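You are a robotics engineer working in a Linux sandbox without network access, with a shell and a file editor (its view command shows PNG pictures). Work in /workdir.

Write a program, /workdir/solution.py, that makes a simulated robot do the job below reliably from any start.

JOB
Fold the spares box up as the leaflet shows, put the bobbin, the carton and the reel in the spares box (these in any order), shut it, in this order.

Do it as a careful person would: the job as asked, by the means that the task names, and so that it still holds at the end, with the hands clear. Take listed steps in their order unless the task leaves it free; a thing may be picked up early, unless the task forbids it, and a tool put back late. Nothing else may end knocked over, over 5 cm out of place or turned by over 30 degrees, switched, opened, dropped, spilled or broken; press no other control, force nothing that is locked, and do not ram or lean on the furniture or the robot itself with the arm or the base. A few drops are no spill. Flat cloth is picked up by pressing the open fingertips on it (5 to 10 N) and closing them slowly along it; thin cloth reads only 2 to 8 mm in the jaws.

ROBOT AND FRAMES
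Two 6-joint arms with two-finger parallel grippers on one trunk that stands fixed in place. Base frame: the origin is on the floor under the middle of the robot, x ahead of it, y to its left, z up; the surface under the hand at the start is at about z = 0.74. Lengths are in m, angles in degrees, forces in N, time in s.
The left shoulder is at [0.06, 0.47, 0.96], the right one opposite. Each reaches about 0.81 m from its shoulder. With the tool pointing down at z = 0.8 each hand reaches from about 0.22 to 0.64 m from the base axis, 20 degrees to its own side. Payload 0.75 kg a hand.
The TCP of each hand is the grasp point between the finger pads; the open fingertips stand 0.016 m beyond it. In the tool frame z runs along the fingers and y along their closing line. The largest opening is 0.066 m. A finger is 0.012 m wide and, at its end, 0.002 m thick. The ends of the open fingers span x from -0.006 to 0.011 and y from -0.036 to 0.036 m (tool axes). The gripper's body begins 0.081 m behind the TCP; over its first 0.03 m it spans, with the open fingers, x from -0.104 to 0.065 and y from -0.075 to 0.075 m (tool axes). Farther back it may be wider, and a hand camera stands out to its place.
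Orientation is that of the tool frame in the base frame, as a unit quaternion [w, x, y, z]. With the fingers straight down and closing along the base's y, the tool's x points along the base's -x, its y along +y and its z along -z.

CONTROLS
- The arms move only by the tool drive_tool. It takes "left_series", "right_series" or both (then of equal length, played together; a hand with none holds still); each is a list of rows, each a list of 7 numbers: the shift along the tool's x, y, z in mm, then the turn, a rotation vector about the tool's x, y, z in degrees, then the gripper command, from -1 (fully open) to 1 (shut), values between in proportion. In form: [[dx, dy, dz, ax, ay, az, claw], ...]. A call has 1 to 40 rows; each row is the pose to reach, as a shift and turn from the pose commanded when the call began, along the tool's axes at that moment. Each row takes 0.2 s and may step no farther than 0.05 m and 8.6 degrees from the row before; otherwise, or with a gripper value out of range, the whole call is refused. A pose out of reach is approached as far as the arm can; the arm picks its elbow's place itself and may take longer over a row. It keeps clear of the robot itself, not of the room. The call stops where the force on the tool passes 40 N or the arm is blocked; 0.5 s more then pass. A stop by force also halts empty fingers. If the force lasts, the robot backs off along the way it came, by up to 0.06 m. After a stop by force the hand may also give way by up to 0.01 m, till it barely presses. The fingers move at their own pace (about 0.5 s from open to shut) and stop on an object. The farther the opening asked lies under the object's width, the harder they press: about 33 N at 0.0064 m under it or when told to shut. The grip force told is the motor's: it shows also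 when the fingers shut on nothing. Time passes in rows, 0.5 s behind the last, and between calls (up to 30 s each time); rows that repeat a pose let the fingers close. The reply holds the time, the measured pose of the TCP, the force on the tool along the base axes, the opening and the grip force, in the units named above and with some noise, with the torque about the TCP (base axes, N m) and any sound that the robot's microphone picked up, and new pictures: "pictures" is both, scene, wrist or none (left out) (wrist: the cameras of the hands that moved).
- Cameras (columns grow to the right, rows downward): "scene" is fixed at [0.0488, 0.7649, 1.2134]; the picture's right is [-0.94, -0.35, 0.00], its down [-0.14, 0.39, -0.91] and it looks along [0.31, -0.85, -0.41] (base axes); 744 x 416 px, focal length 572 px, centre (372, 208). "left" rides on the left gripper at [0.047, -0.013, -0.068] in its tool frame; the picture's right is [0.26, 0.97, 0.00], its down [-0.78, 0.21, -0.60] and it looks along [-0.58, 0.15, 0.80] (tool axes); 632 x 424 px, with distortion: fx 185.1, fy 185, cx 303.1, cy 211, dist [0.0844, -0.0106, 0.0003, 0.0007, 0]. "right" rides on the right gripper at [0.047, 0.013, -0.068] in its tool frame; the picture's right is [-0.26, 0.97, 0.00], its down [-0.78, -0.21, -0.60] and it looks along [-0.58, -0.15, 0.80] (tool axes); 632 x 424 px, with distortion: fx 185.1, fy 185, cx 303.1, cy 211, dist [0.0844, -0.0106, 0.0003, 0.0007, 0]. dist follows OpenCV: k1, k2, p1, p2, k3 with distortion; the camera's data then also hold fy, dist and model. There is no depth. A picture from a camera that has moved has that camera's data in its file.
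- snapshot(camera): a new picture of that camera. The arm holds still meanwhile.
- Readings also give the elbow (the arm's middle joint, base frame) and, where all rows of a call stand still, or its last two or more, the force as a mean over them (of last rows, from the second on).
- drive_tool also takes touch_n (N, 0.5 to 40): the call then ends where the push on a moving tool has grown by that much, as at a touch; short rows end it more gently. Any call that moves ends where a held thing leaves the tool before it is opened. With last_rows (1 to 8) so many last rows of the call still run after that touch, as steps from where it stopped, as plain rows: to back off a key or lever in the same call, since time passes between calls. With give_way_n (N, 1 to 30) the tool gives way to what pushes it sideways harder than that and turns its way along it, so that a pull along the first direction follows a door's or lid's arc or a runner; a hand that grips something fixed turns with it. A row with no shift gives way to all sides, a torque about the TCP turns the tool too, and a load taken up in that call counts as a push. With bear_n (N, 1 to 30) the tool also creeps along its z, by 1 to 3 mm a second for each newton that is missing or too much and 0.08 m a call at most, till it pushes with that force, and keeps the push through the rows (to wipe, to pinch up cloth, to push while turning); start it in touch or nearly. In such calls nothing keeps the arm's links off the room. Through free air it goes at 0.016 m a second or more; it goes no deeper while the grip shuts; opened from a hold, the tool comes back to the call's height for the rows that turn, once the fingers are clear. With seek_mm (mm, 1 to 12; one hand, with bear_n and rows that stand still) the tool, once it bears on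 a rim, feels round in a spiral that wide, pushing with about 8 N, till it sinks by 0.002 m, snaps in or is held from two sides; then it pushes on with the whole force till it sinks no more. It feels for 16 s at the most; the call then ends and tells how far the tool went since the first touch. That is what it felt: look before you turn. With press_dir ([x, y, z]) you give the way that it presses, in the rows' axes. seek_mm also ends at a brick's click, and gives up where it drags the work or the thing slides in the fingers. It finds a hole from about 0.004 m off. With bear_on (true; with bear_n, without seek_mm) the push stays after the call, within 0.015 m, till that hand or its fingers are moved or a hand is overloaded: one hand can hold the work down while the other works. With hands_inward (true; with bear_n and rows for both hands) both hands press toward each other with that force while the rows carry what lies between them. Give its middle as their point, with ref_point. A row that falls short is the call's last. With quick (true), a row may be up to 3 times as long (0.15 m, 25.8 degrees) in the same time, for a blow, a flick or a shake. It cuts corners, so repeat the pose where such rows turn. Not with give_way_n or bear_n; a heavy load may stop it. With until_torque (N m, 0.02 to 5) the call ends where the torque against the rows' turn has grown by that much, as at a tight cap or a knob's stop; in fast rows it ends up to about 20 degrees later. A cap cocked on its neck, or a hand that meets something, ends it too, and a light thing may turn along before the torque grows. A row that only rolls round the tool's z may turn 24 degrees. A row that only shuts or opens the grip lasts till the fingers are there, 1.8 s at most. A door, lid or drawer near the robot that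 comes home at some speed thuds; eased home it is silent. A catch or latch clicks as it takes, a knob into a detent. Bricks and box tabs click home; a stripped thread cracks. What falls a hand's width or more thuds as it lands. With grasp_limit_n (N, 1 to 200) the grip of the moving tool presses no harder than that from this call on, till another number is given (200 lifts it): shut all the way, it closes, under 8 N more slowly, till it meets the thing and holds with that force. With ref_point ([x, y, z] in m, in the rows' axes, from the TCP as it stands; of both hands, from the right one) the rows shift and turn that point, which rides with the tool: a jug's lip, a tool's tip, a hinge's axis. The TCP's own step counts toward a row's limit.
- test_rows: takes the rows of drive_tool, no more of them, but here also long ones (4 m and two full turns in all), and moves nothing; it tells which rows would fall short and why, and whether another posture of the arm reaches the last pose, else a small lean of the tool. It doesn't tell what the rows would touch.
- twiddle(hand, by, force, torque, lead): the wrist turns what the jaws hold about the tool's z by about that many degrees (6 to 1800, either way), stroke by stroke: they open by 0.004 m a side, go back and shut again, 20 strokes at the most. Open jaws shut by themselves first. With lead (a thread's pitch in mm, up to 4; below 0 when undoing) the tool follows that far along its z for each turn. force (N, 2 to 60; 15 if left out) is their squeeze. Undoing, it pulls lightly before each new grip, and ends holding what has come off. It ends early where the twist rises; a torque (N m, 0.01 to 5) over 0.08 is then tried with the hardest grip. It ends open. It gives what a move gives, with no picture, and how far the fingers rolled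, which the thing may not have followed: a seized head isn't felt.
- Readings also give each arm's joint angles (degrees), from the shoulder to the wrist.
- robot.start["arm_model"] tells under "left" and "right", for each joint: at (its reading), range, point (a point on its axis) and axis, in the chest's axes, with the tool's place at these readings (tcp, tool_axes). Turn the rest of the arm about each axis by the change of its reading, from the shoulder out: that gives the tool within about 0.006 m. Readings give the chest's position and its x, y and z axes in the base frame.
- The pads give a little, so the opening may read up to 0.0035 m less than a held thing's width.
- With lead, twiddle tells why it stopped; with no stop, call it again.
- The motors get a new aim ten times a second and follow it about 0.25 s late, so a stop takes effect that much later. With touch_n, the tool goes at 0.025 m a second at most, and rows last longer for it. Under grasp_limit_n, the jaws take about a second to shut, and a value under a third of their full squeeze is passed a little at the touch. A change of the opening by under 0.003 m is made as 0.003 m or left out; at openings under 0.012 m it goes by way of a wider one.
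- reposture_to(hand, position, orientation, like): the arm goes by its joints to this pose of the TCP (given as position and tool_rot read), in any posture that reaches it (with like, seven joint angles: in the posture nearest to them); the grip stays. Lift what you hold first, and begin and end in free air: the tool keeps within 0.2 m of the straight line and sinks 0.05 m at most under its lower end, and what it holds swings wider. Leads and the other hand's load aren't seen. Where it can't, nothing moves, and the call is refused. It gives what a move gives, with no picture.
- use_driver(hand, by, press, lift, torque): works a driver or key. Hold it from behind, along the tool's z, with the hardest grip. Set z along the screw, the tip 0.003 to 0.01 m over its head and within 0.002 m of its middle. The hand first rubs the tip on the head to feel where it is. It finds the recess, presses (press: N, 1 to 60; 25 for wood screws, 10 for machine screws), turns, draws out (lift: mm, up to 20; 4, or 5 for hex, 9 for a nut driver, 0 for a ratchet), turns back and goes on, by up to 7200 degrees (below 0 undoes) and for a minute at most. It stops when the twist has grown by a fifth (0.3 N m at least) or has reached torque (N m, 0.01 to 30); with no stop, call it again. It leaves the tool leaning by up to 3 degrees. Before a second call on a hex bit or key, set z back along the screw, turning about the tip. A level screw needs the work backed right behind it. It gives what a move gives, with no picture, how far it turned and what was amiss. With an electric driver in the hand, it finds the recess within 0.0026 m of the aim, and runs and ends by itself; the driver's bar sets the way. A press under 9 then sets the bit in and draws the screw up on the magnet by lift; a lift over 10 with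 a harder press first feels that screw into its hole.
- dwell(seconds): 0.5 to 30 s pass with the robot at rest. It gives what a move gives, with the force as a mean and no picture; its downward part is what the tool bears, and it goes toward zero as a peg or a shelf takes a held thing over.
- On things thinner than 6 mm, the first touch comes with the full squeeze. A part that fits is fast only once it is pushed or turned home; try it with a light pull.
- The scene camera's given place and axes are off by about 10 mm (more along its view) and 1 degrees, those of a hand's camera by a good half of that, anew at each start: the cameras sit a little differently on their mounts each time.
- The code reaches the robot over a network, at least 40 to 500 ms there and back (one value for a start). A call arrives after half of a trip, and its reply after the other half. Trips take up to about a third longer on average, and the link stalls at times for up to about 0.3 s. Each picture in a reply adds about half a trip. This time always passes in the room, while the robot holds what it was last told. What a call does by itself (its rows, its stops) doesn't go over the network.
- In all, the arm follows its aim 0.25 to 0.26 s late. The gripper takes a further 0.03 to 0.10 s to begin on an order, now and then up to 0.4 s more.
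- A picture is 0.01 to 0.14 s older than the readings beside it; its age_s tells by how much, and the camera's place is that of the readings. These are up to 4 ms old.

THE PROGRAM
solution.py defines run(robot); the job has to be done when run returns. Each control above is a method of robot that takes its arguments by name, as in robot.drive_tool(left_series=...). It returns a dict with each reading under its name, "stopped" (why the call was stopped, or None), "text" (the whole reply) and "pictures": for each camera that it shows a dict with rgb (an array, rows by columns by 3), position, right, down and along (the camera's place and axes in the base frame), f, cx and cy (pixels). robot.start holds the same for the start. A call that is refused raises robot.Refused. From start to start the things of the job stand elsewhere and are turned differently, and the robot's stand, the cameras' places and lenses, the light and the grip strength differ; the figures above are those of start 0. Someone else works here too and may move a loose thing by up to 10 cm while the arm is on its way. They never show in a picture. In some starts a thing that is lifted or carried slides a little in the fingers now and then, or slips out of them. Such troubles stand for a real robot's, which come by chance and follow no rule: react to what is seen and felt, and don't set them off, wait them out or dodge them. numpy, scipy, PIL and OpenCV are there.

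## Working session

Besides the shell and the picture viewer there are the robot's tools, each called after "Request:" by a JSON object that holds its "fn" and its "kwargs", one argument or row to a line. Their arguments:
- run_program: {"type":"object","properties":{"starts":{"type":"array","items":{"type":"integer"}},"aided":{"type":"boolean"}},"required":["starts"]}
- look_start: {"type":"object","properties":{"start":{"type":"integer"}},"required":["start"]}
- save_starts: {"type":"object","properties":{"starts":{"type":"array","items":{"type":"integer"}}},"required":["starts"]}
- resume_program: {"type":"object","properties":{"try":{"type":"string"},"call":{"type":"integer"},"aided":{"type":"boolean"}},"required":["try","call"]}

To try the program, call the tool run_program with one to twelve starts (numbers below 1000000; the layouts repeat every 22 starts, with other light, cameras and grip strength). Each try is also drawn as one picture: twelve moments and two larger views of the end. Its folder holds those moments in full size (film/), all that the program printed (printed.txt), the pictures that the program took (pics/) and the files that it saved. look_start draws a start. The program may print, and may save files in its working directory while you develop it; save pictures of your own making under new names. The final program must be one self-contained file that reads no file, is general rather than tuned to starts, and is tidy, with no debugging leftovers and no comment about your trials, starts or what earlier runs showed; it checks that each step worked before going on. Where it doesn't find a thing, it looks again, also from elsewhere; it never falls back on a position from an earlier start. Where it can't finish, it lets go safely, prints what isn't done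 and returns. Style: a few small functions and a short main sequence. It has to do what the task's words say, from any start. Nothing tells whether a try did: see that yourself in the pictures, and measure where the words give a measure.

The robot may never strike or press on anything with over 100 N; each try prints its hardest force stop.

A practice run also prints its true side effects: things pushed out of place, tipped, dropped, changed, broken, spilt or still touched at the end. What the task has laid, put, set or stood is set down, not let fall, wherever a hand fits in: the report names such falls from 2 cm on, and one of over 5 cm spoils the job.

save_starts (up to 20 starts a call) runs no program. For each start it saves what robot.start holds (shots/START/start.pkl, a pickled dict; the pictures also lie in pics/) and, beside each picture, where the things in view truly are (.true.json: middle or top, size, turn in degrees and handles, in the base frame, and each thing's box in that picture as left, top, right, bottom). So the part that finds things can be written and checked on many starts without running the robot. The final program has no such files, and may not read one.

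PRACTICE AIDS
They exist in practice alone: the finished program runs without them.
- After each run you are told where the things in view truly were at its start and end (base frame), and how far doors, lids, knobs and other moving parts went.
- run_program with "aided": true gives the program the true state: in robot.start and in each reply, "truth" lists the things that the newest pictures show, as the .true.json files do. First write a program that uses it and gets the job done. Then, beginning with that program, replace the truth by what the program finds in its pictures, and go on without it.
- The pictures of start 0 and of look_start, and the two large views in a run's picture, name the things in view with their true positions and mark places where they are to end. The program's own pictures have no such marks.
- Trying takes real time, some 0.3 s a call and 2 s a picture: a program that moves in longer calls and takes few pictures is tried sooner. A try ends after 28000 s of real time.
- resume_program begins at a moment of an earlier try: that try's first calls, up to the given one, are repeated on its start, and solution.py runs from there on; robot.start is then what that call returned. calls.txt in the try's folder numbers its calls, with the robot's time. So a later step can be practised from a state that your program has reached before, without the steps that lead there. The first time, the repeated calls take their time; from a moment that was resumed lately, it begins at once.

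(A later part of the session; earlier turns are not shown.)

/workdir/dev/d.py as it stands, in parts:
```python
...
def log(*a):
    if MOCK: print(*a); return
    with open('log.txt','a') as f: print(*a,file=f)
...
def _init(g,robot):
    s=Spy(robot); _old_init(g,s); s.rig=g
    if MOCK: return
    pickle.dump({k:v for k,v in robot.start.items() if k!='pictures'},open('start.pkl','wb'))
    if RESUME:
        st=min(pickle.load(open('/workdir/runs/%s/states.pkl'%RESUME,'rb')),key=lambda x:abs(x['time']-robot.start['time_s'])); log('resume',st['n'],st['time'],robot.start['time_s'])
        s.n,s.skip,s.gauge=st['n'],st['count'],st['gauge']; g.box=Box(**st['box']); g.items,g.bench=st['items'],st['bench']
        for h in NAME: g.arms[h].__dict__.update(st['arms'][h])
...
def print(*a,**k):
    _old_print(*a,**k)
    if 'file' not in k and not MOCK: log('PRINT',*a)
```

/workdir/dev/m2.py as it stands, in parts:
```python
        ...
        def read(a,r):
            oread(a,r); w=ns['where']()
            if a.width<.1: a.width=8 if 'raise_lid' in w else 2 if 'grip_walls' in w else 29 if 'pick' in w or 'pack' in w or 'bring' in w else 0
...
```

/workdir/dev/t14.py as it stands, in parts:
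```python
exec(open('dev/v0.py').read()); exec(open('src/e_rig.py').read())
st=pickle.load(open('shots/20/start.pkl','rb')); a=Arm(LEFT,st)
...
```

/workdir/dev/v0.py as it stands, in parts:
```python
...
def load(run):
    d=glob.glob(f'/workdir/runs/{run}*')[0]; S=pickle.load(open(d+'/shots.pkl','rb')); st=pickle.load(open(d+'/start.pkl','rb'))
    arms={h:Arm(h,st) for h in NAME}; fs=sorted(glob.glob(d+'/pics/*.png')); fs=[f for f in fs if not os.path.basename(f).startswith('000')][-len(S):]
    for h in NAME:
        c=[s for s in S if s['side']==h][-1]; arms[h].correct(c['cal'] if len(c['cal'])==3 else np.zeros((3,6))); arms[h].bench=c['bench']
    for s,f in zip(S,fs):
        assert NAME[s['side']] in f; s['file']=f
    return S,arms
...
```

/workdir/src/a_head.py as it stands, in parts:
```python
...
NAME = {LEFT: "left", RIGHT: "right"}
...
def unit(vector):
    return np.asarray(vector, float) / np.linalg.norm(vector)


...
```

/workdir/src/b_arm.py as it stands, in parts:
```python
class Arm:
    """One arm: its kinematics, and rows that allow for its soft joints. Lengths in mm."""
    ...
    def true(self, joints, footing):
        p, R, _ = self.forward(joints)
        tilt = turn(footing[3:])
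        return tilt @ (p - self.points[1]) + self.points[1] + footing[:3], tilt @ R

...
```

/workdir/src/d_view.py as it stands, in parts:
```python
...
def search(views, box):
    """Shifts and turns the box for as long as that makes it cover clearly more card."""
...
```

Request:
{"fn": "run_program", "kwargs": {
  "starts": [0,12,9,20,5,7],
  "aided": true
}}

```text
start 0: the program ran to its end; ended at 174 s after 136 calls; force stops 0; side effects: none; picture: runs/040_start0/film.png
truly, at the start (base frame, m): spares box middle [0.295, 0.066, 0.741], turned -120.0 degrees; bobbin middle [0.475, 0.286, 0.749], turned 149.0 degrees; spares box inside top [0.297, 0.065, 0.743], turned -120.0 degrees; carton middle [0.437, 0.208, 0.748], turned -83.0 degrees; reel middle [0.265, -0.218, 0.749], turned 119.0 degrees; spares box right lid wing middle [0.404, -0.099, 0.741], turned to 0.0 degrees (shut 90.0, open 0.0); spares box right back ear middle [0.323, -0.064, 0.741], turned to 0.0 degrees (shut 90.0, open 0.0); spares box lid middle [0.446, -0.02, 0.741], turned to -0.0 degrees (shut 90.0, open 0.0); spares box lid flap middle [0.515, -0.06, 0.741], turned to 0.0 degrees (shut 90.0, open 0.0); spares box back wall middle [0.373, 0.022, 0.741], turned to -0.0 degrees (shut 90.0, open 0.0); spares box left side middle [0.345, 0.152, 0.741], turned to -0.0 degrees (shut 90.0, open 0.0); spares box left front ear middle [0.265, 0.197, 0.741], turned to -0.0 degrees (shut 90.0, open 0.0); spares box right side middle [0.246, -0.02, 0.741], turned to -0.0 degrees (shut 90.0, open 0.0); spares box left lid wing middle [0.492, 0.055, 0.741], turned to 0.0 degrees (shut 90.0, open 0.0); spares box left back ear middle [0.421, 0.108, 0.741], turned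 to 0.0 degrees (shut 90.0, open 0.0); spares box front wall middle [0.218, 0.11, 0.741], turned to -0.0 degrees (shut 90.0, open 0.0)
truly, at the end (base frame, m): spares box middle [0.264, -0.03, 0.742], turned -93.0 degrees; bobbin middle [0.475, 0.286, 0.749], turned 149.0 degrees; spares box inside top [0.266, -0.03, 0.743], turned -93.0 degrees; carton middle [0.437, 0.208, 0.748], turned -83.0 degrees; reel middle [0.265, -0.218, 0.749], turned 119.0 degrees; spares box left side middle [0.269, 0.068, 0.75], turned to 21.7 degrees (shut 90.0, open 0.0); spares box right side middle [0.26, -0.129, 0.742], turned to 0.1 degrees (shut 90.0, open 0.0); spares box left back ear middle [0.358, 0.063, 0.75], turned to 0.2 degrees (shut 90.0, open 0.0); spares box right back ear middle [0.348, -0.133, 0.742], turned to 0.1 degrees (shut 90.0, open 0.0); spares box left front ear middle [0.177, 0.072, 0.75], turned to 0.1 degrees (shut 90.0, open 0.0); spares box right front ear middle [0.168, -0.124, 0.742], turned to 1.0 degrees (shut 90.0, open 0.0); spares box back wall middle [0.354, -0.034, 0.742], turned to -0.0 degrees (shut 90.0, open 0.0); spares box right lid wing middle [0.436, -0.125, 0.75], turned to 29.2 degrees (shut 90.0, open 0.0); spares box left lid wing middle [0.444, 0.05, 0.742], turned to 3.2 degrees (shut 90.0, open 0.0); spares box front wall middle [0.175, -0.026, 0.742], turned to 0.6 degrees (shut 90.0, open 0.0); spares box lid middle [0.437, -0.038, 0.742], turned to 0.0 degrees (shut 90.0, open 0.0)
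truly, parts that move: spares box right lid wing turns from 90 (shut) to 0 (open) degrees: 0 at the start, 0 to 61.9 on the way, 29.2 at the end; spares box right back ear turns from 90 (shut) to 0 (open) degrees: 0 at the start, 0 to 0.1 on the way, 0.1 at the end; spares box lid turns from 90 (shut) to 0 (open) degrees: -0 at the start, -0.2 to 0.2 on the way, 0 at the end; spares box lid flap turns from 90 (shut) to 0 (open) degrees: 0 at the start, 0 to 61 on the way, 28.8 at the end; spares box back wall turns from 90 (shut) to 0 (open) degrees: -0 at the start, -0.2 to 0.2 on the way, -0 at the end; spares box left side turns from 90 (shut) to 0 (open) degrees: -0 at the start, -0 to 49.9 on the way, 21.7 at the end; spares box left front ear turns from 90 (shut) to 0 (open) degrees: -0 at the start, -5 to 0.1 on the way, 0.1 at the end; spares box right side turns from 90 (shut) to 0 (open) degrees: -0 at the start, -0 to 1.3 on the way, 0.1 at the end
LS 42 12 [(29, 14)] 50
RS 16 12 [(1, 1), (1, 1), (1, 1)] 0
flap 28 12 [(33, 11)] 61
LW 42 12 [(15, 1), (2, 2), (1, 1)] 3
RW 16 12 [(26, 8)] 62

start 12: the program ran to its end; ended at 191 s after 136 calls; force stops 0; side effects: none; picture: runs/040_start12/film.png
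truly, at the start (base frame, m): spares box middle [0.367, 0.123, 0.741], turned -84.0 degrees; bobbin middle [0.352, 0.305, 0.749], turned 37.0 degrees; spares box inside top [0.368, 0.123, 0.743], turned -84.0 degrees; carton middle [0.421, 0.305, 0.748], turned -142.0 degrees; reel middle [0.425, -0.117, 0.749], turned -97.0 degrees; spares box right front ear middle [0.285, 0.015, 0.741], turned to -0.0 degrees (shut 90.0, open 0.0); spares box right side middle [0.376, 0.024, 0.741], turned to -0.0 degrees (shut 90.0, open 0.0); spares box front wall middle [0.278, 0.114, 0.741], turned to -0.0 degrees (shut 90.0, open 0.0); spares box wall top middle [0.252, 0.111, 0.741], turned to -0.0 degrees (shut 90.0, open 0.0); spares box inner wall middle [0.227, 0.109, 0.741], turned to -0.0 degrees (shut 90.0, open 0.0); spares box right back ear middle [0.465, 0.033, 0.741], turned to 0.0 degrees (shut 90.0, open 0.0); spares box left side middle [0.357, 0.221, 0.741], turned to -0.0 degrees (shut 90.0, open 0.0); spares box left back ear middle [0.445, 0.23, 0.741], turned to 0.0 degrees (shut 90.0, open 0.0); spares box back wall middle [0.455, 0.132, 0.741], turned to -0.0 degrees (shut 90.0, open 0.0); spares box left front ear middle [0.265, 0.212, 0.741], turned to -0.0 degrees (shut 90.0, open 0.0); spares box left lid wing middle [0.533, 0.228, 0.741], turned to 0.0 degrees (shut 90.0, open 0.0)
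truly, at the end (base frame, m): spares box middle [0.273, 0.028, 0.742], turned -87.0 degrees; bobbin middle [0.352, 0.305, 0.749], turned 37.0 degrees; spares box inside top [0.274, 0.028, 0.743], turned -87.0 degrees; reel middle [0.425, -0.117, 0.749], turned -97.0 degrees; spares box left side middle [0.268, 0.125, 0.751], turned to 24.9 degrees (shut 90.0, open 0.0); spares box right side middle [0.277, -0.068, 0.752], turned to 27.1 degrees (shut 90.0, open 0.0); spares box left back ear middle [0.356, 0.129, 0.751], turned to 0.2 degrees (shut 90.0, open 0.0); spares box right back ear middle [0.366, -0.064, 0.752], turned to 0.2 degrees (shut 90.0, open 0.0); spares box right front ear middle [0.186, -0.073, 0.75], turned to -3.0 degrees (shut 90.0, open 0.0); spares box left front ear middle [0.176, 0.121, 0.75], turned to -2.6 degrees (shut 90.0, open 0.0); spares box back wall middle [0.362, 0.033, 0.742], turned to -0.1 degrees (shut 90.0, open 0.0); spares box left lid wing middle [0.444, 0.124, 0.749], turned to 25.3 degrees (shut 90.0, open 0.0); spares box front wall middle [0.183, 0.024, 0.741], turned to -0.3 degrees (shut 90.0, open 0.0); spares box right lid wing middle [0.453, -0.052, 0.743], turned to 5.7 degrees (shut 90.0, open 0.0); spares box lid middle [0.446, 0.037, 0.741], turned to 0.1 degrees (shut 90.0, open 0.0); spares box lid flap middle [0.524, 0.041, 0.748], turned to 20.7 degrees (shut 90.0, open 0.0)
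truly, parts that move: spares box right front ear turns from 90 (shut) to 0 (open) degrees: -0 at the start, -15.9 to -0 on the way, -3 at the end; spares box right side turns from 90 (shut) to 0 (open) degrees: -0 at the start, -0 to 58.9 on the way, 27.1 at the end; spares box front wall turns from 90 (shut) to 0 (open) degrees: -0 at the start, -0.3 to -0 on the way, -0.3 at the end; spares box wall top turns from 90 (shut) to 0 (open) degrees: -0 at the start, -0 to -0 on the way, -0 at the end; spares box inner wall turns from 90 (shut) to 0 (open) degrees: -0 at the start, -0 to -0 on the way, -0 at the end; spares box right back ear turns from 90 (shut) to 0 (open) degrees: 0 at the start, 0 to 0.2 on the way, 0.2 at the end; spares box left side turns from 90 (shut) to 0 (open) degrees: -0 at the start, -0 to 53.5 on the way, 24.9 at the end; spares box left back ear turns from 90 (shut) to 0 (open) degrees: 0 at the start, 0 to 0.3 on the way, 0.2 at the end
LS 42 12 [(27, 8)] 54
RS 16 12 [(1, 1), (33, 12)] 59
flap 28 12 [(18, 3), (22, 6)] 47
LW 42 12 [(15, 2), (18, 4), (36, 14)] 49
RW 16 12 [(22, 6)] 6

start 9: the program ran to its end; ended at 188 s after 141 calls; force stops 0; side effects: none; picture: runs/040_start9/film.png
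truly, at the start (base frame, m): spares box middle [0.32, -0.061, 0.741], turned -105.0 degrees; bobbin middle [0.414, 0.096, 0.749], turned -72.0 degrees; spares box inside top [0.322, -0.062, 0.743], turned -105.0 degrees; carton middle [0.553, 0.052, 0.748], turned -173.0 degrees; reel middle [0.284, -0.242, 0.749], turned 171.0 degrees; spares box left side middle [0.346, 0.034, 0.741], turned to -0.0 degrees (shut 90.0, open 0.0); spares box right back ear middle [0.38, -0.18, 0.741], turned to 0.0 degrees (shut 90.0, open 0.0); spares box left front ear middle [0.257, 0.058, 0.741], turned to -0.0 degrees (shut 90.0, open 0.0); spares box left back ear middle [0.432, 0.011, 0.741], turned to 0.0 degrees (shut 90.0, open 0.0); spares box right side middle [0.294, -0.157, 0.741], turned to -0.0 degrees (shut 90.0, open 0.0); spares box right lid wing middle [0.467, -0.193, 0.741], turned to 0.0 degrees (shut 90.0, open 0.0); spares box back wall middle [0.406, -0.085, 0.741], turned to -0.0 degrees (shut 90.0, open 0.0); spares box front wall middle [0.234, -0.038, 0.741], turned to -0.0 degrees (shut 90.0, open 0.0); spares box wall top middle [0.209, -0.031, 0.741], turned to -0.0 degrees (shut 90.0, open 0.0); spares box lid middle [0.487, -0.107, 0.741], turned to -0.0 degrees (shut 90.0, open 0.0); spares box right front ear middle [0.206, -0.133, 0.741], turned to -0.0 degrees (shut 90.0, open 0.0)
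truly, at the end (base frame, m): spares box middle [0.264, -0.034, 0.742], turned -100.0 degrees; bobbin middle [0.414, 0.096, 0.749], turned -72.0 degrees; spares box inside top [0.266, -0.035, 0.743], turned -100.0 degrees; carton middle [0.553, 0.052, 0.748], turned -173.0 degrees; reel middle [0.284, -0.242, 0.749], turned 171.0 degrees; spares box left side middle [0.281, 0.061, 0.751], turned to 24.0 degrees (shut 90.0, open 0.0); spares box right side middle [0.248, -0.131, 0.75], turned to 20.9 degrees (shut 90.0, open 0.0); spares box left back ear middle [0.368, 0.046, 0.751], turned to 0.2 degrees (shut 90.0, open 0.0); spares box right back ear middle [0.335, -0.145, 0.75], turned to 0.2 degrees (shut 90.0, open 0.0); spares box left front ear middle [0.191, 0.077, 0.751], turned to 0.5 degrees (shut 90.0, open 0.0); spares box right front ear middle [0.157, -0.115, 0.749], turned to -0.5 degrees (shut 90.0, open 0.0); spares box back wall middle [0.352, -0.05, 0.742], turned to -0.1 degrees (shut 90.0, open 0.0); spares box right lid wing middle [0.423, -0.15, 0.749], turned to 27.1 degrees (shut 90.0, open 0.0); spares box front wall middle [0.176, -0.019, 0.742], turned to 0.6 degrees (shut 90.0, open 0.0); spares box left lid wing middle [0.453, 0.023, 0.742], turned to 1.3 degrees (shut 90.0, open 0.0); spares box lid middle [0.435, -0.064, 0.742], turned to 0.0 degrees (shut 90.0, open 0.0)
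truly, parts that move: spares box left side turns from 90 (shut) to 0 (open) degrees: -0 at the start, -0 to 53.6 on the way, 24 at the end; spares box right back ear turns from 90 (shut) to 0 (open) degrees: 0 at the start, 0 to 0.3 on the way, 0.2 at the end; spares box left front ear turns from 90 (shut) to 0 (open) degrees: -0 at the start, -5.8 to 0.5 on the way, 0.5 at the end; spares box left back ear turns from 90 (shut) to 0 (open) degrees: 0 at the start, 0 to 0.2 on the way, 0.2 at the end; spares box right side turns from 90 (shut) to 0 (open) degrees: -0 at the start, -0 to 48.8 on the way, 20.9 at the end; spares box right lid wing turns from 90 (shut) to 0 (open) degrees: 0 at the start, 0 to 55.5 on the way, 27.1 at the end; spares box back wall turns from 90 (shut) to 0 (open) degrees: -0 at the start, -0.2 to 0.2 on the way, -0.1 at the end; spares box front wall turns from 90 (shut) to 0 (open) degrees: -0 at the start, -0 to 1 on the way, 0.6 at the end
LS 28 12 [(0, 0), (1, 1), (35, 14)] 54
RS 42 12 [(33, 13)] 49
flap 16 12 [(2, 2), (30, 11)] 53
LW 28 12 [(0, 0), (0, 0), (0, 0)] 0
RW 42 12 [(22, 5)] 56

start 20: the program ran to its end; ended at 165 s after 126 calls; force stops 0; side effects: none; picture: runs/040_start20/film.png
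truly, at the start (base frame, m): spares box middle [0.359, 0.026, 0.741], turned -101.0 degrees; bobbin middle [0.453, 0.191, 0.749], turned -82.0 degrees; spares box inside top [0.361, 0.025, 0.743], turned -101.0 degrees; carton middle [0.53, 0.168, 0.748], turned 8.0 degrees; reel middle [0.463, -0.172, 0.749], turned -161.0 degrees; spares box left side middle [0.378, 0.123, 0.741], turned to -0.0 degrees (shut 90.0, open 0.0); spares box left front ear middle [0.288, 0.14, 0.741], turned to -0.0 degrees (shut 90.0, open 0.0); spares box left back ear middle [0.465, 0.106, 0.741], turned to 0.0 degrees (shut 90.0, open 0.0); spares box right side middle [0.341, -0.072, 0.741], turned to -0.0 degrees (shut 90.0, open 0.0); spares box front wall middle [0.272, 0.042, 0.741], turned to -0.0 degrees (shut 90.0, open 0.0); spares box right back ear middle [0.428, -0.088, 0.741], turned to 0.0 degrees (shut 90.0, open 0.0); spares box back wall middle [0.447, 0.009, 0.741], turned to -0.0 degrees (shut 90.0, open 0.0); spares box right front ear middle [0.251, -0.055, 0.741], turned to -0.0 degrees (shut 90.0, open 0.0); spares box wall top middle [0.246, 0.047, 0.741], turned to -0.0 degrees (shut 90.0, open 0.0); spares box left lid wing middle [0.549, 0.08, 0.741], turned to 0.0 degrees (shut 90.0, open 0.0); spares box inner wall middle [0.221, 0.052, 0.741], turned to 0.0 degrees (shut 90.0, open 0.0)
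truly, at the end (base frame, m): spares box middle [0.258, -0.024, 0.742], turned -91.0 degrees; bobbin middle [0.453, 0.191, 0.749], turned -82.0 degrees; spares box inside top [0.26, -0.024, 0.743], turned -91.0 degrees; carton middle [0.53, 0.168, 0.748], turned 8.0 degrees; reel middle [0.463, -0.172, 0.749], turned -161.0 degrees; spares box left side middle [0.259, 0.073, 0.751], turned to 24.9 degrees (shut 90.0, open 0.0); spares box right side middle [0.257, -0.121, 0.752], turned to 27.3 degrees (shut 90.0, open 0.0); spares box left back ear middle [0.348, 0.072, 0.751], turned to 0.2 degrees (shut 90.0, open 0.0); spares box right back ear middle [0.345, -0.122, 0.752], turned to 0.2 degrees (shut 90.0, open 0.0); spares box left front ear middle [0.168, 0.076, 0.747], turned to -9.3 degrees (shut 90.0, open 0.0); spares box right front ear middle [0.166, -0.122, 0.746], turned to -12.5 degrees (shut 90.0, open 0.0); spares box back wall middle [0.347, -0.025, 0.742], turned to -0.0 degrees (shut 90.0, open 0.0); spares box right lid wing middle [0.433, -0.113, 0.749], turned to 28.4 degrees (shut 90.0, open 0.0); spares box left lid wing middle [0.435, 0.062, 0.743], turned to 5.3 degrees (shut 90.0, open 0.0); spares box front wall middle [0.169, -0.023, 0.742], turned to 0.4 degrees (shut 90.0, open 0.0); spares box lid middle [0.431, -0.026, 0.741], turned to 0.0 degrees (shut 90.0, open 0.0)
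truly, parts that move: spares box left side turns from 90 (shut) to 0 (open) degrees: -0 at the start, -0 to 55.2 on the way, 24.9 at the end; spares box left front ear turns from 90 (shut) to 0 (open) degrees: -0 at the start, -18.6 to -0 on the way, -9.3 at the end; spares box left back ear turns from 90 (shut) to 0 (open) degrees: 0 at the start, 0 to 0.2 on the way, 0.2 at the end; spares box right side turns from 90 (shut) to 0 (open) degrees: -0 at the start, -0 to 58 on the way, 27.3 at the end; spares box front wall turns from 90 (shut) to 0 (open) degrees: -0 at the start, -0 to 0.5 on the way, 0.4 at the end; spares box right back ear turns from 90 (shut) to 0 (open) degrees: 0 at the start, 0 to 0.2 on the way, 0.2 at the end; spares box back wall turns from 90 (shut) to 0 (open) degrees: -0 at the start, -0.1 to 0.1 on the way, -0 at the end; spares box right front ear turns from 90 (shut) to 0 (open) degrees: -0 at the start, -24.7 to 0.6 on the way, -12.5 at the end
LS 28 12 [(28, 13)] 55
RS 42 12 [(35, 14)] 58
flap 16 12 [(35, 12)] 56
LW 28 12 [(0, 0), (16, 1), (18, 3)] 5
RW 42 12 [(34, 12)] 61

start 5: the program ran to its end; ended at 186 s after 127 calls; force stops 0; side effects: none; picture: runs/040_start5/film.png
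truly, at the start (base frame, m): spares box middle [0.301, 0.076, 0.741], turned -110.0 degrees; bobbin middle [0.317, 0.292, 0.749], turned -86.0 degrees; spares box inside top [0.302, 0.075, 0.743], turned -110.0 degrees; carton middle [0.511, 0.257, 0.748], turned -52.0 degrees; reel middle [0.408, -0.142, 0.749], turned -59.0 degrees; spares box right back ear middle [0.351, -0.047, 0.741], turned to 0.0 degrees (shut 90.0, open 0.0); spares box right lid wing middle [0.437, -0.067, 0.741], turned to 0.0 degrees (shut 90.0, open 0.0); spares box right side middle [0.267, -0.018, 0.741], turned to -0.0 degrees (shut 90.0, open 0.0); spares box back wall middle [0.385, 0.046, 0.741], turned to -0.0 degrees (shut 90.0, open 0.0); spares box lid middle [0.464, 0.018, 0.741], turned to -0.0 degrees (shut 90.0, open 0.0); spares box right front ear middle [0.181, 0.013, 0.741], turned to -0.0 degrees (shut 90.0, open 0.0); spares box lid flap middle [0.539, -0.009, 0.741], turned to 0.0 degrees (shut 90.0, open 0.0); spares box left back ear middle [0.418, 0.139, 0.741], turned to 0.0 degrees (shut 90.0, open 0.0); spares box left lid wing middle [0.496, 0.1, 0.741], turned to 0.0 degrees (shut 90.0, open 0.0); spares box front wall middle [0.217, 0.106, 0.741], turned to -0.0 degrees (shut 90.0, open 0.0); spares box left side middle [0.334, 0.169, 0.741], turned to -0.0 degrees (shut 90.0, open 0.0)
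truly, at the end (base frame, m): spares box middle [0.281, 0.028, 0.742], turned -94.0 degrees; bobbin middle [0.317, 0.292, 0.749], turned -86.0 degrees; spares box inside top [0.282, 0.028, 0.743], turned -94.0 degrees; carton middle [0.511, 0.257, 0.748], turned -52.0 degrees; reel middle [0.408, -0.142, 0.749], turned -59.0 degrees; spares box left side middle [0.287, 0.125, 0.751], turned to 24.1 degrees (shut 90.0, open 0.0); spares box right side middle [0.274, -0.071, 0.742], turned to 1.1 degrees (shut 90.0, open 0.0); spares box left back ear middle [0.376, 0.119, 0.751], turned to 0.1 degrees (shut 90.0, open 0.0); spares box right back ear middle [0.363, -0.077, 0.742], turned to 0.1 degrees (shut 90.0, open 0.0); spares box left front ear middle [0.196, 0.131, 0.75], turned to -0.5 degrees (shut 90.0, open 0.0); spares box right front ear middle [0.183, -0.065, 0.742], turned to 0.1 degrees (shut 90.0, open 0.0); spares box back wall middle [0.37, 0.022, 0.742], turned to -0.1 degrees (shut 90.0, open 0.0); spares box left lid wing middle [0.462, 0.103, 0.748], turned to 23.6 degrees (shut 90.0, open 0.0); spares box right lid wing middle [0.451, -0.07, 0.749], turned to 26.3 degrees (shut 90.0, open 0.0); spares box front wall middle [0.192, 0.034, 0.742], turned to 0.2 degrees (shut 90.0, open 0.0); spares box lid middle [0.454, 0.017, 0.741], turned to 0.1 degrees (shut 90.0, open 0.0)
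truly, parts that move: spares box right back ear turns from 90 (shut) to 0 (open) degrees: 0 at the start, 0 to 0.1 on the way, 0.1 at the end; spares box right lid wing turns from 90 (shut) to 0 (open) degrees: 0 at the start, 0 to 56.3 on the way, 26.3 at the end; spares box right side turns from 90 (shut) to 0 (open) degrees: -0 at the start, -0 to 1.1 on the way, 1.1 at the end; spares box back wall turns from 90 (shut) to 0 (open) degrees: -0 at the start, -0.6 to 0.1 on the way, -0.1 at the end; spares box lid turns from 90 (shut) to 0 (open) degrees: -0 at the start, -0.1 to 0.5 on the way, 0.1 at the end; spares box right front ear turns from 90 (shut) to 0 (open) degrees: -0 at the start, -0 to 0.1 on the way, 0.1 at the end; spares box lid flap turns from 90 (shut) to 0 (open) degrees: 0 at the start, 0 to 0.3 on the way, 0.3 at the end; spares box left back ear turns from 90 (shut) to 0 (open) degrees: 0 at the start, 0 to 0.2 on the way, 0.1 at the end
LS 16 12 [(30, 10)] 54
RS 28 12 [(1, 1), (1, 1), (0, 0)] 0
2 42 trouble a path is out of the left arm's reach
LW 16 12 [(12, 0), (18, 2), (26, 7)] 49
RW 28 12 [(20, 4), (25, 10)] 56

start 7: the program ran to its end; ended at 196 s after 161 calls; force stops 0; side effects: none; picture: runs/040_start7/film.png
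truly, at the start (base frame, m): spares box middle [0.332, 0.046, 0.741], turned -121.0 degrees; bobbin middle [0.398, 0.233, 0.749], turned -34.0 degrees; spares box inside top [0.333, 0.045, 0.743], turned -121.0 degrees; carton middle [0.569, 0.236, 0.748], turned 54.0 degrees; reel middle [0.337, -0.208, 0.749], turned -116.0 degrees; spares box right back ear middle [0.357, -0.085, 0.741], turned to 0.0 degrees (shut 90.0, open 0.0); spares box right side middle [0.281, -0.039, 0.741], turned to -0.0 degrees (shut 90.0, open 0.0); spares box back wall middle [0.409, 0.0, 0.741], turned to -0.0 degrees (shut 90.0, open 0.0); spares box right lid wing middle [0.437, -0.121, 0.741], turned to 0.0 degrees (shut 90.0, open 0.0); spares box lid middle [0.481, -0.043, 0.741], turned to -0.0 degrees (shut 90.0, open 0.0); spares box right front ear middle [0.202, 0.008, 0.741], turned to -0.0 degrees (shut 90.0, open 0.0); spares box front wall middle [0.255, 0.092, 0.741], turned to -0.0 degrees (shut 90.0, open 0.0); spares box left back ear middle [0.459, 0.085, 0.741], turned to 0.0 degrees (shut 90.0, open 0.0); spares box lid flap middle [0.549, -0.084, 0.741], turned to 0.0 degrees (shut 90.0, open 0.0); spares box left front ear middle [0.304, 0.178, 0.741], turned to -0.0 degrees (shut 90.0, open 0.0); spares box left side middle [0.383, 0.131, 0.741], turned to -0.0 degrees (shut 90.0, open 0.0)
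truly, at the end (base frame, m): spares box middle [0.27, 0.024, 0.742], turned -92.0 degrees; bobbin middle [0.398, 0.233, 0.749], turned -34.0 degrees; spares box inside top [0.271, 0.024, 0.743], turned -92.0 degrees; carton middle [0.569, 0.236, 0.748], turned 54.0 degrees; reel middle [0.337, -0.208, 0.749], turned -116.0 degrees; spares box right side middle [0.267, -0.074, 0.75], turned to 22.0 degrees (shut 90.0, open 0.0); spares box left side middle [0.272, 0.121, 0.75], turned to 20.7 degrees (shut 90.0, open 0.0); spares box left back ear middle [0.361, 0.119, 0.75], turned to 0.1 degrees (shut 90.0, open 0.0); spares box right back ear middle [0.355, -0.076, 0.75], turned to 0.2 degrees (shut 90.0, open 0.0); spares box right front ear middle [0.175, -0.071, 0.75], turned to -0.1 degrees (shut 90.0, open 0.0); spares box left front ear middle [0.181, 0.124, 0.749], turned to -1.0 degrees (shut 90.0, open 0.0); spares box back wall middle [0.359, 0.021, 0.742], turned to -0.1 degrees (shut 90.0, open 0.0); spares box left lid wing middle [0.448, 0.106, 0.748], turned to 23.7 degrees (shut 90.0, open 0.0); spares box front wall middle [0.18, 0.026, 0.742], turned to 0.4 degrees (shut 90.0, open 0.0); spares box right lid wing middle [0.443, -0.069, 0.747], turned to 18.6 degrees (shut 90.0, open 0.0); spares box lid middle [0.443, 0.019, 0.741], turned to 0.1 degrees (shut 90.0, open 0.0)
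truly, parts that move: spares box right back ear turns from 90 (shut) to 0 (open) degrees: 0 at the start, 0 to 0.2 on the way, 0.2 at the end; spares box right side turns from 90 (shut) to 0 (open) degrees: -0 at the start, -0 to 50.7 on the way, 22 at the end; spares box back wall turns from 90 (shut) to 0 (open) degrees: -0 at the start, -0.2 to 0.1 on the way, -0.1 at the end; spares box right lid wing turns from 90 (shut) to 0 (open) degrees: 0 at the start, 0 to 32.2 on the way, 18.6 at the end; spares box lid turns from 90 (shut) to 0 (open) degrees: -0 at the start, -0.1 to 0.3 on the way, 0.1 at the end; spares box right front ear turns from 90 (shut) to 0 (open) degrees: -0 at the start, -5.2 to 0.6 on the way, -0.1 at the end; spares box front wall turns from 90 (shut) to 0 (open) degrees: -0 at the start, -0 to 0.8 on the way, 0.4 at the end; spares box left back ear turns from 90 (shut) to 0 (open) degrees: 0 at the start, 0 to 0.2 on the way, 0.1 at the end
Went wrong: slide_out: the blank does not follow the fingers
LS 16 12 [(35, 13)] 51
RS 28 12 [(35, 16)] 51
flap 42 12 [(24, 6)] 50
LW 16 12 [(17, 3), (26, 8)] 49
RW 28 12 [(17, 2), (18, 4), (24, 6)] 32
```

```bash
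cd /workdir && for k in 0 5 9; do echo == $k; grep -E "trial|PRINT" runs/040_start$k/log.txt | grep -v "fly\|pin<" | cut -c1-100 | awk '/PRINT/{ if($0 ~ /RS 16 12 \[\(1, 1\), \(1|RS 28 12 \[\(1, 1\)|LW 28 12 \[\(0, 0\), \(0|LW 42 12 \[\(15, 1/){printf "%s", buf; print}; buf=""; n=0; next}{n++; if(n<=9) buf=buf $0 "\n"}'; done; grep -E "slide_out" runs/040_start{7,5}/log.txt | grep -v fly | cut -c1-170
```

```text
== 0
58 t74 trial r:e[-1 0 2]F[1 2 2]w65.5  
59 t75 trial r:e[-1 -3 0]F[-4 -6 6]w65.5  
60 t77 trial r:e[1 1 1]F[-2 -15 3]w66.0  
61 t78 trial r:e[1 7 8]F[-1 -1 -4]w65.5  
62 t80 trial r:e[1 -1 2]F[1 2 2]w65.5  
63 t82 trial r:e[2 1 2]F[-2 -5 1]w65.5  
64 t83 trial r:e[2 3 1]F[0 -1 2]w65.5  
65 t85 trial r:e[1 2 2]F[-2 -15 3]w66.0  
66 t86 trial r:e[3 8 9]F[0 0 -4]w65.5  
PRINT RS 16 12 [(1, 1), (1, 1), (1, 1)] 0
100 t131 trial l:e[2 2 0]F[-3 1 2]w65.5  
101 t132 trial l:e[1 -1 0]F[-5 7 10]w65.3  
102 t133 trial l:e[2 1 1]F[-8 18 9]w66.0  
103 t135 trial l:e[2 9 -11]F[-3 15 -5]w66.0 LW=15 
104 t136 trial l:e[1 0 0]F[-4 2 1]w65.5 LW=1 
105 t137 trial l:e[2 0 -1]F[-6 4 3]w65.5  
106 t138 trial l:e[2 -1 0]F[-9 8 12]w65.0  
107 t139 trial l:e[0 -1 1]F[-8 16 8]w66.0  
108 t141 trial l:e[-7 -9 1]F[-2 0 -5]w65.5  
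PRINT LW 42 12 [(15, 1), (2, 2), (1, 1)] 3
== 5
49 t73 trial r:e[-2 1 3]F[1 0 2]w65.8  
50 t74 trial r:e[-3 -1 0]F[-2 -2 3]w65.0  
51 t76 trial r:e[0 8 7]F[-1 -5 2]w65.8  
52 t77 trial r:e[-1 5 8]F[-1 0 -5]w65.8  
53 t79 trial r:e[-1 -2 2]F[0 2 2]w65.8  
54 t80 trial r:e[1 1 3]F[-3 -6 3]w65.8  
55 t82 trial r:e[0 0 0]F[-4 -4 4]w65.5  
56 t83 trial r:e[0 1 1]F[-4 -15 4]w66.1  
57 t85 trial r:e[0 6 8]F[-1 -1 -5]w65.8  
PRINT RS 28 12 [(1, 1), (1, 1), (0, 0)] 0
== 9
105 t141 trial l:e[0 0 0]F[0 0 2]w66.0  
106 t142 trial l:e[1 1 0]F[-12 8 9]w66.0  
107 t144 trial l:e[-1 -1 0]F[-9 16 5]w66.0  
108 t145 trial l:e[-7 -12 -1]F[0 0 -4]w66.0  
109 t147 trial l:e[0 -1 -2]F[2 -2 2]w66.0  
110 t148 trial l:e[1 -2 2]F[-9 5 2]w66.0  
111 t149 trial l:e[0 -4 0]F[1 0 7]w65.7  
112 t150 trial l:e[-1 -3 0]F[-11 16 4]w66.0  
113 t152 trial l:e[-7 -13 0]F[-1 0 -4]w66.0  
PRINT LW 28 12 [(0, 0), (0, 0), (0, 0)] 0
runs/040_start7/log.txt:== slide_out (resume at 18) spot 330 47 -31
runs/040_start7/log.txt:22 t33 slide_out l:e[2 1 -1]F[-6 3 14]w0.0 r:e[-1 -1 0]F[1 -5 15]w0.0  
runs/040_start7/log.txt:23 t36 slide_out l:e[1 3 0]F[7 -2 5]w0.0 r:e[-5 -3 1]F[1 -2 3]w0.0 box[6 6 -9]  
runs/040_start7/log.txt:31 t44 slide_out l:e[2 0 -1]F[-3 4 13]w0.0 r:e[0 2 0]F[0 -5 9]w0.0  
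runs/040_start7/log.txt:32 t46 slide_out l:e[0 2 0]F[8 -3 3]w0.0 r:e[4 -2 0]F[-8 -3 10]w0.0 box[4 4 -7]  
runs/040_start7/log.txt:40 t54 slide_out l:e[3 1 -1]F[-3 5 14]w0.0 r:e[1 1 0]F[-2 -6 11]w0.0  
runs/040_start7/log.txt:41 t55 slide_out l:e[1 2 0]F[8 -3 4]w0.0 r:e[3 -1 0]F[-8 -3 8]w0.0 box[4 3 -6]  
runs/040_start7/log.txt:49 t63 slide_out l:e[4 1 -1]F[-4 4 12]w0.0 r:e[-1 2 0]F[-1 -5 10]w0.0  
runs/040_start7/log.txt:50 t65 slide_out l:e[2 2 0]F[8 -4 5]w0.0 r:e[3 0 0]F[-7 -3 8]w0.0 box[3 2 -4]  
runs/040_start7/log.txt:PRINT Went wrong: slide_out: the blank does not follow the fingers
runs/040_start7/log.txt:61 t74 slide_out l:e[4 0 0]F[-5 4 13]w0.0 r:e[1 2 0]F[-2 -4 9]w0.0  
runs/040_start7/log.txt:62 t76 slide_out l:e[1 2 0]F[8 -4 4]w0.0 r:e[3 0 1]F[-6 -4 7]w0.0 box[2 1 -3]  
runs/040_start5/log.txt:== slide_out (resume at 18) spot 292 77 -19
runs/040_start5/log.txt:22 t37 slide_out l:e[-2 3 -1]F[-6 5 18]w0.0 r:e[-1 -2 -1]F[-1 -10 13]w0.0  
runs/040_start5/log.txt:23 t40 slide_out l:e[-1 1 -1]F[8 0 5]w0.0 r:e[0 -3 0]F[1 6 2]w0.0 box[5 5 -4]  
```

```bash
cd /workdir && cat > dev/a1.py <<'P'
import sys; sys.path.insert(0,'dev')
exec(open('dev/v0.py').read())
import re
rows=[]
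for d in sorted(glob.glob('runs/'+sys.argv[1]+'*')):
    S=pickle.load(open(d+'/servo.pkl','rb')); st=pickle.load(open(d+'/start.pkl','rb')); states=pickle.load(open(d+'/states.pkl','rb'))
    arms={h:Arm(h,st) for h in NAME}
    for h in NAME: arms[h].__dict__.update(states[0]['arms'][h])
    L={int(l.split()[0]):l for l in open(d+'/log.txt') if l[0].isdigit()}
    prints=[(i,l) for i,l in enumerate(open(d+'/log.txt')) if l.startswith('PRINT')]; idx={int(l.split()[0]):i for i,l in enumerate(open(d+'/log.txt')) if l[0].isdigit()}
    T=[s for s in S if s['tag']=='trial']
    for i,s in enumerate(T):
        if abs(np.linalg.norm(s['force'][:2])-12)<.5:
            a=arms[s['side']]; out=-unit([*s['force'][:2],0])
            def tip(q):
                p,R=a.true(q+a.offsets,a.footing); f=np.sign(R[:,1]@out); gap=46 if abs(out[0])>.7 else 66
                c=[p+R@[x,f*(gap/2+t),16] for x in(-6,6) for t in(0,2)]
                return p+R@[0,f*gap/2,16],min(k[2] for k in c)-740
            p0,z0=tip(T[i-1]['q']); p1,z1=tip(s['q']); pr=next(l for j,l in prints if j>idx[s['n']]).split()
            F=lambda n:re.search(r'F\[.*?\]',L[n]).group(0)
            print(d[9:],pr[1],pr[2],f'z0={z0:.1f} dz={z1-z0:.1f} dv={(p1-p0)@out:.1f}',F(s['n']-1),F(s['n']),'->',re.sub(r'.*w\d+\.\d','',L[s['n']+1]).strip()[:12])
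P
python3 dev/a1.py 040 | sort -k3,3n -s
```

```text
start0 RS 16 z0=-0.8 dz=1.3 dv=-7.9 F[-4 -6 6] F[-2 -15 3] -> 
start0 RS 16 z0=0.1 dz=1.0 dv=-3.1 F[0 -1 2] F[-2 -15 3] -> 
start0 RS 16 z0=0.1 dz=0.8 dv=-3.1 F[-1 -1 3] F[-3 -13 2] -> 
start0 RW 16 z0=-1.5 dz=0.4 dv=-5.4 F[-7 -7 7] F[-7 -17 3] -> RW=26
start12 RS 16 z0=-1.6 dz=1.5 dv=-7.1 F[-1 -5 7] F[-3 -18 3] -> box[3 -1 0]
start12 RS 16 z0=-0.8 dz=2.0 dv=-4.4 F[0 1 3] F[-3 -15 3] -> box[3 -1 0] 
start12 RW 16 z0=-2.0 dz=0.2 dv=-6.2 F[-7 -6 8] F[-10 -20 3] -> RW=22
start20 flap 16 z0=0.9 dz=0.0 dv=-4.1 F[-10 -8 16] F[12 -2 6] -> flap=35
start5 LS 16 z0=-1.3 dz=0.2 dv=-4.7 F[-5 8 10] F[-6 20 9] -> LS=30
start5 LW 16 z0=-2.0 dz=0.5 dv=-3.2 F[-11 9 11] F[-6 16 10] -> LW=12
start5 LW 16 z0=-1.8 dz=0.3 dv=-5.2 F[-2 2 10] F[-3 13 5] -> LW=18
start5 LW 16 z0=-1.9 dz=0.2 dv=-5.0 F[-6 5 11] F[-8 15 7] -> LW=26
start7 LS 16 z0=-0.8 dz=0.1 dv=-4.9 F[-3 7 10] F[-4 15 8] -> LS=35
start7 LW 16 z0=-1.2 dz=-0.1 dv=-2.7 F[-8 8 9] F[-6 17 7] -> LW=17
start7 LW 16 z0=-1.0 dz=0.1 dv=-4.5 F[-2 3 8] F[-2 12 5] -> LW=26
start9 flap 16 z0=1.3 dz=0.3 dv=-5.4 F[-8 -8 16] F[12 -2 6] -> 
start9 flap 16 z0=1.3 dz=0.3 dv=-4.8 F[-7 -8 16] F[12 -3 7] -> flap=30
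start0 flap 28 z0=0.4 dz=0.4 dv=-5.7 F[-14 -11 16] F[14 -1 5] -> flap=33
start12 flap 28 z0=0.5 dz=0.6 dv=-4.0 F[-9 9 17] F[14 0 7] -> box[-1 -3 1]
start12 flap 28 z0=0.7 dz=0.6 dv=-5.0 F[-10 11 18] F[15 2 8] -> box[-2 -4 2]
start20 LS 28 z0=0.2 dz=-0.2 dv=-4.3 F[-4 11 14] F[-6 19 10] -> LS=28
start20 LW 28 z0=-0.6 dz=0.3 dv=-6.8 F[0 2 17] F[-10 19 9] -> 
start20 LW 28 z0=-0.5 dz=0.3 dv=-4.6 F[-3 6 10] F[-10 20 8] -> LW=16
start20 LW 28 z0=-0.4 dz=0.2 dv=-4.6 F[-7 6 9] F[-8 17 6] -> LW=18
start5 RS 28 z0=-0.9 dz=7.0 dv=-14.1 F[-2 -2 3] F[-1 -5 2] -> 
start5 RS 28 z0=-0.7 dz=1.0 dv=-5.4 F[-4 -4 4] F[-4 -15 4] -> 
start5 RS 28 z0=-0.7 dz=1.3 dv=-5.0 F[-2 -4 3] F[-2 -13 3] -> 
start5 RW 28 z0=-0.7 dz=0.0 dv=-4.0 F[-4 -5 6] F[-6 -18 6] -> RW=20
start5 RW 28 z0=-0.9 dz=0.5 dv=-4.6 F[-8 -8 7] F[-3 -14 4] -> RW=25
start7 RS 28 z0=0.2 dz=0.4 dv=-2.4 F[-1 -4 5] F[-3 -20 7] -> RS=35
start7 RW 28 z0=-0.2 dz=0.1 dv=-5.3 F[-6 -7 9] F[-9 -19 7] -> RW=17
start7 RW 28 z0=-0.2 dz=-0.0 dv=-4.2 F[0 -2 6] F[-8 -18 6] -> RW=18
start7 RW 28 z0=-0.2 dz=0.0 dv=-4.2 F[-3 -3 6] F[-5 -15 4] -> RW=24
start9 LS 28 z0=-0.5 dz=0.3 dv=-6.3 F[-4 6 10] F[-6 19 8] -> 
start9 LS 28 z0=-0.5 dz=0.6 dv=-3.6 F[0 2 6] F[-5 16 5] -> 
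start9 LS 28 z0=-0.1 dz=0.1 dv=-3.5 F[0 1 4] F[-4 13 3] -> LS=35
start9 LW 28 z0=-1.1 dz=0.3 dv=-6.2 F[-12 8 9] F[-9 16 5] -> 
start9 LW 28 z0=-1.3 dz=0.5 dv=-3.7 F[1 0 7] F[-11 16 4] -> 
start9 LW 28 z0=-0.6 dz=-0.4 dv=-4.8 F[-1 3 7] F[-11 17 7] -> 
start0 LS 42 z0=-0.9 dz=0.3 dv=-2.2 F[-4 10 12] F[-4 24 15] -> LS=29
start0 LW 42 z0=-1.0 dz=0.3 dv=-2.3 F[-5 7 10] F[-8 18 9] -> LW=15
start0 LW 42 z0=-0.9 dz=0.3 dv=-4.7 F[-9 8 12] F[-8 16 8] -> 
start0 LW 42 z0=-0.9 dz=-0.1 dv=-5.5 F[-11 8 12] F[-7 16 8] -> 
start12 LS 42 z0=-0.4 dz=0.5 dv=-3.2 F[-2 4 11] F[-5 18 15] -> LS=27
start12 LW 42 z0=-1.3 dz=0.7 dv=-5.4 F[-6 5 11] F[-5 16 8] -> LW=15
start12 LW 42 z0=-1.4 dz=0.7 dv=-4.8 F[-7 6 12] F[-8 18 12] -> LW=18
start12 LW 42 z0=-1.3 dz=0.4 dv=-8.7 F[-10 7 13] F[-4 11 7] -> LW=36
start20 RS 42 z0=-1.0 dz=0.2 dv=-3.5 F[-3 -4 9] F[-4 -18 10] -> RS=35
start20 RW 42 z0=-1.0 dz=0.1 dv=-4.5 F[-3 -5 8] F[-6 -17 6] -> RW=34
start7 flap 42 z0=0.7 dz=0.4 dv=-7.0 F[2 2 17] F[15 0 6] -> flap=24
start9 RS 42 z0=-0.1 dz=0.0 dv=-4.4 F[-4 -12 15] F[-2 -18 10] -> RS=33
start9 RW 42 z0=-0.8 dz=0.4 dv=-6.2 F[-5 -5 10] F[-5 -11 5] -> RW=22
```

```bash
cd /workdir && cat > dev/a2.py <<'P'
import sys; sys.path.insert(0,'dev')
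exec(open('dev/v0.py').read())
np.set_printoptions(precision=2, suppress=True, linewidth=190)
for d in sorted(glob.glob('runs/'+sys.argv[1]+'*')):
    S=pickle.load(open(d+'/servo.pkl','rb'))
    for h in NAME:
        T=[s for s in S if s['side']==h and s['tag'].startswith('fly')]
        H=np.array([s['heading'] for s in T]); E=np.array([s['cmd']-s['q'] for s in T]); out=[]
        for j in range(6):
            A=np.c_[H[:,j],np.ones(len(H))]; c=np.linalg.lstsq(A,E[:,j],rcond=None)[0]; out.append((*c,np.std(E[:,j]-A@c),np.sqrt(np.mean((E[:,j]-Arm.LAG[j]*H[:,j]+Arm.SAG[j])**2))))
        out=np.array(out); print(d[9:].ljust(8),'%2d'%h,'lag',out[:,0],'sag',-out[:,1],'res',out[:,2],'now',out[:,3])
P
python3 dev/a2.py 040
```

```text
start0    1 lag [0.14 0.98 0.38 0.16 0.28 0.24] sag [ 0.03  0.43 -0.   -0.38  0.08  0.2 ] res [0.12 0.28 0.17 0.41 0.26 0.39] now [0.13 0.29 0.23 0.61 0.29 0.47]
start0   -1 lag [0.11 0.9  0.41 0.4  0.32 0.3 ] sag [ 0.    0.03  0.12 -0.32  0.06  0.2 ] res [0.09 0.26 0.21 0.61 0.19 0.59] now [0.13 0.44 0.27 0.68 0.26 0.63]
start12   1 lag [0.13 1.01 0.28 0.2  0.23 0.25] sag [-0.04  0.62 -0.08 -0.81  0.03  0.47] res [0.11 0.3  0.19 0.45 0.28 0.4 ] now [0.13 0.41 0.34 0.97 0.32 0.65]
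start12  -1 lag [0.14 1.17 0.39 0.19 0.26 0.19] sag [ 0.02  0.19  0.18  0.39 -0.01 -0.18] res [0.14 0.26 0.18 0.42 0.16 0.42] now [0.15 0.33 0.27 0.56 0.27 0.47]
start20   1 lag [0.2  0.97 0.32 0.01 0.26 0.01] sag [ 0.04  0.34 -0.05 -0.16  0.09  0.12] res [0.26 0.3  0.3  0.4  0.27 0.51] now [0.27 0.31 0.38 0.57 0.29 0.63]
start20  -1 lag [0.15 0.89 0.37 0.14 0.34 0.1 ] sag [-0.02  0.13  0.21  0.14  0.06 -0.05] res [0.22 0.32 0.31 0.49 0.32 0.64] now [0.23 0.42 0.4  0.54 0.37 0.68]
start5    1 lag [0.16 1.04 0.36 0.19 0.18 0.31] sag [-0.05  0.67 -0.11 -0.47  0.08  0.38] res [0.16 0.28 0.23 0.47 0.2  0.44] now [0.17 0.43 0.33 0.72 0.23 0.6 ]
start5   -1 lag [ 0.07  1.01  0.33  0.1   0.26 -0.05] sag [ 0.03  0.06  0.16 -0.06  0.08  0.08] res [0.14 0.27 0.27 0.4  0.24 0.38] now [0.19 0.4  0.39 0.49 0.27 0.57]
start7    1 lag [0.19 0.95 0.39 0.22 0.27 0.22] sag [ 0.    0.36  0.02 -0.56 -0.11  0.42] res [0.12 0.26 0.18 0.37 0.28 0.37] now [0.12 0.26 0.23 0.73 0.42 0.61]
start7   -1 lag [0.16 1.16 0.38 0.11 0.3  0.1 ] sag [-0.02  0.1   0.12 -0.03  0.17  0.04] res [0.13 0.26 0.22 0.41 0.21 0.44] now [0.13 0.36 0.29 0.48 0.23 0.51]
start9    1 lag [0.13 1.15 0.28 0.07 0.27 0.06] sag [ 0.02  0.38 -0.13 -0.    0.21 -0.05] res [0.12 0.31 0.26 0.28 0.26 0.31] now [0.15 0.35 0.39 0.4  0.26 0.42]
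start9   -1 lag [0.21 0.89 0.45 0.07 0.31 0.07] sag [ 0.03  0.3  -0.   -0.07 -0.02  0.  ] res [0.11 0.28 0.21 0.31 0.22 0.43] now [0.12 0.31 0.23 0.43 0.32 0.52]
```

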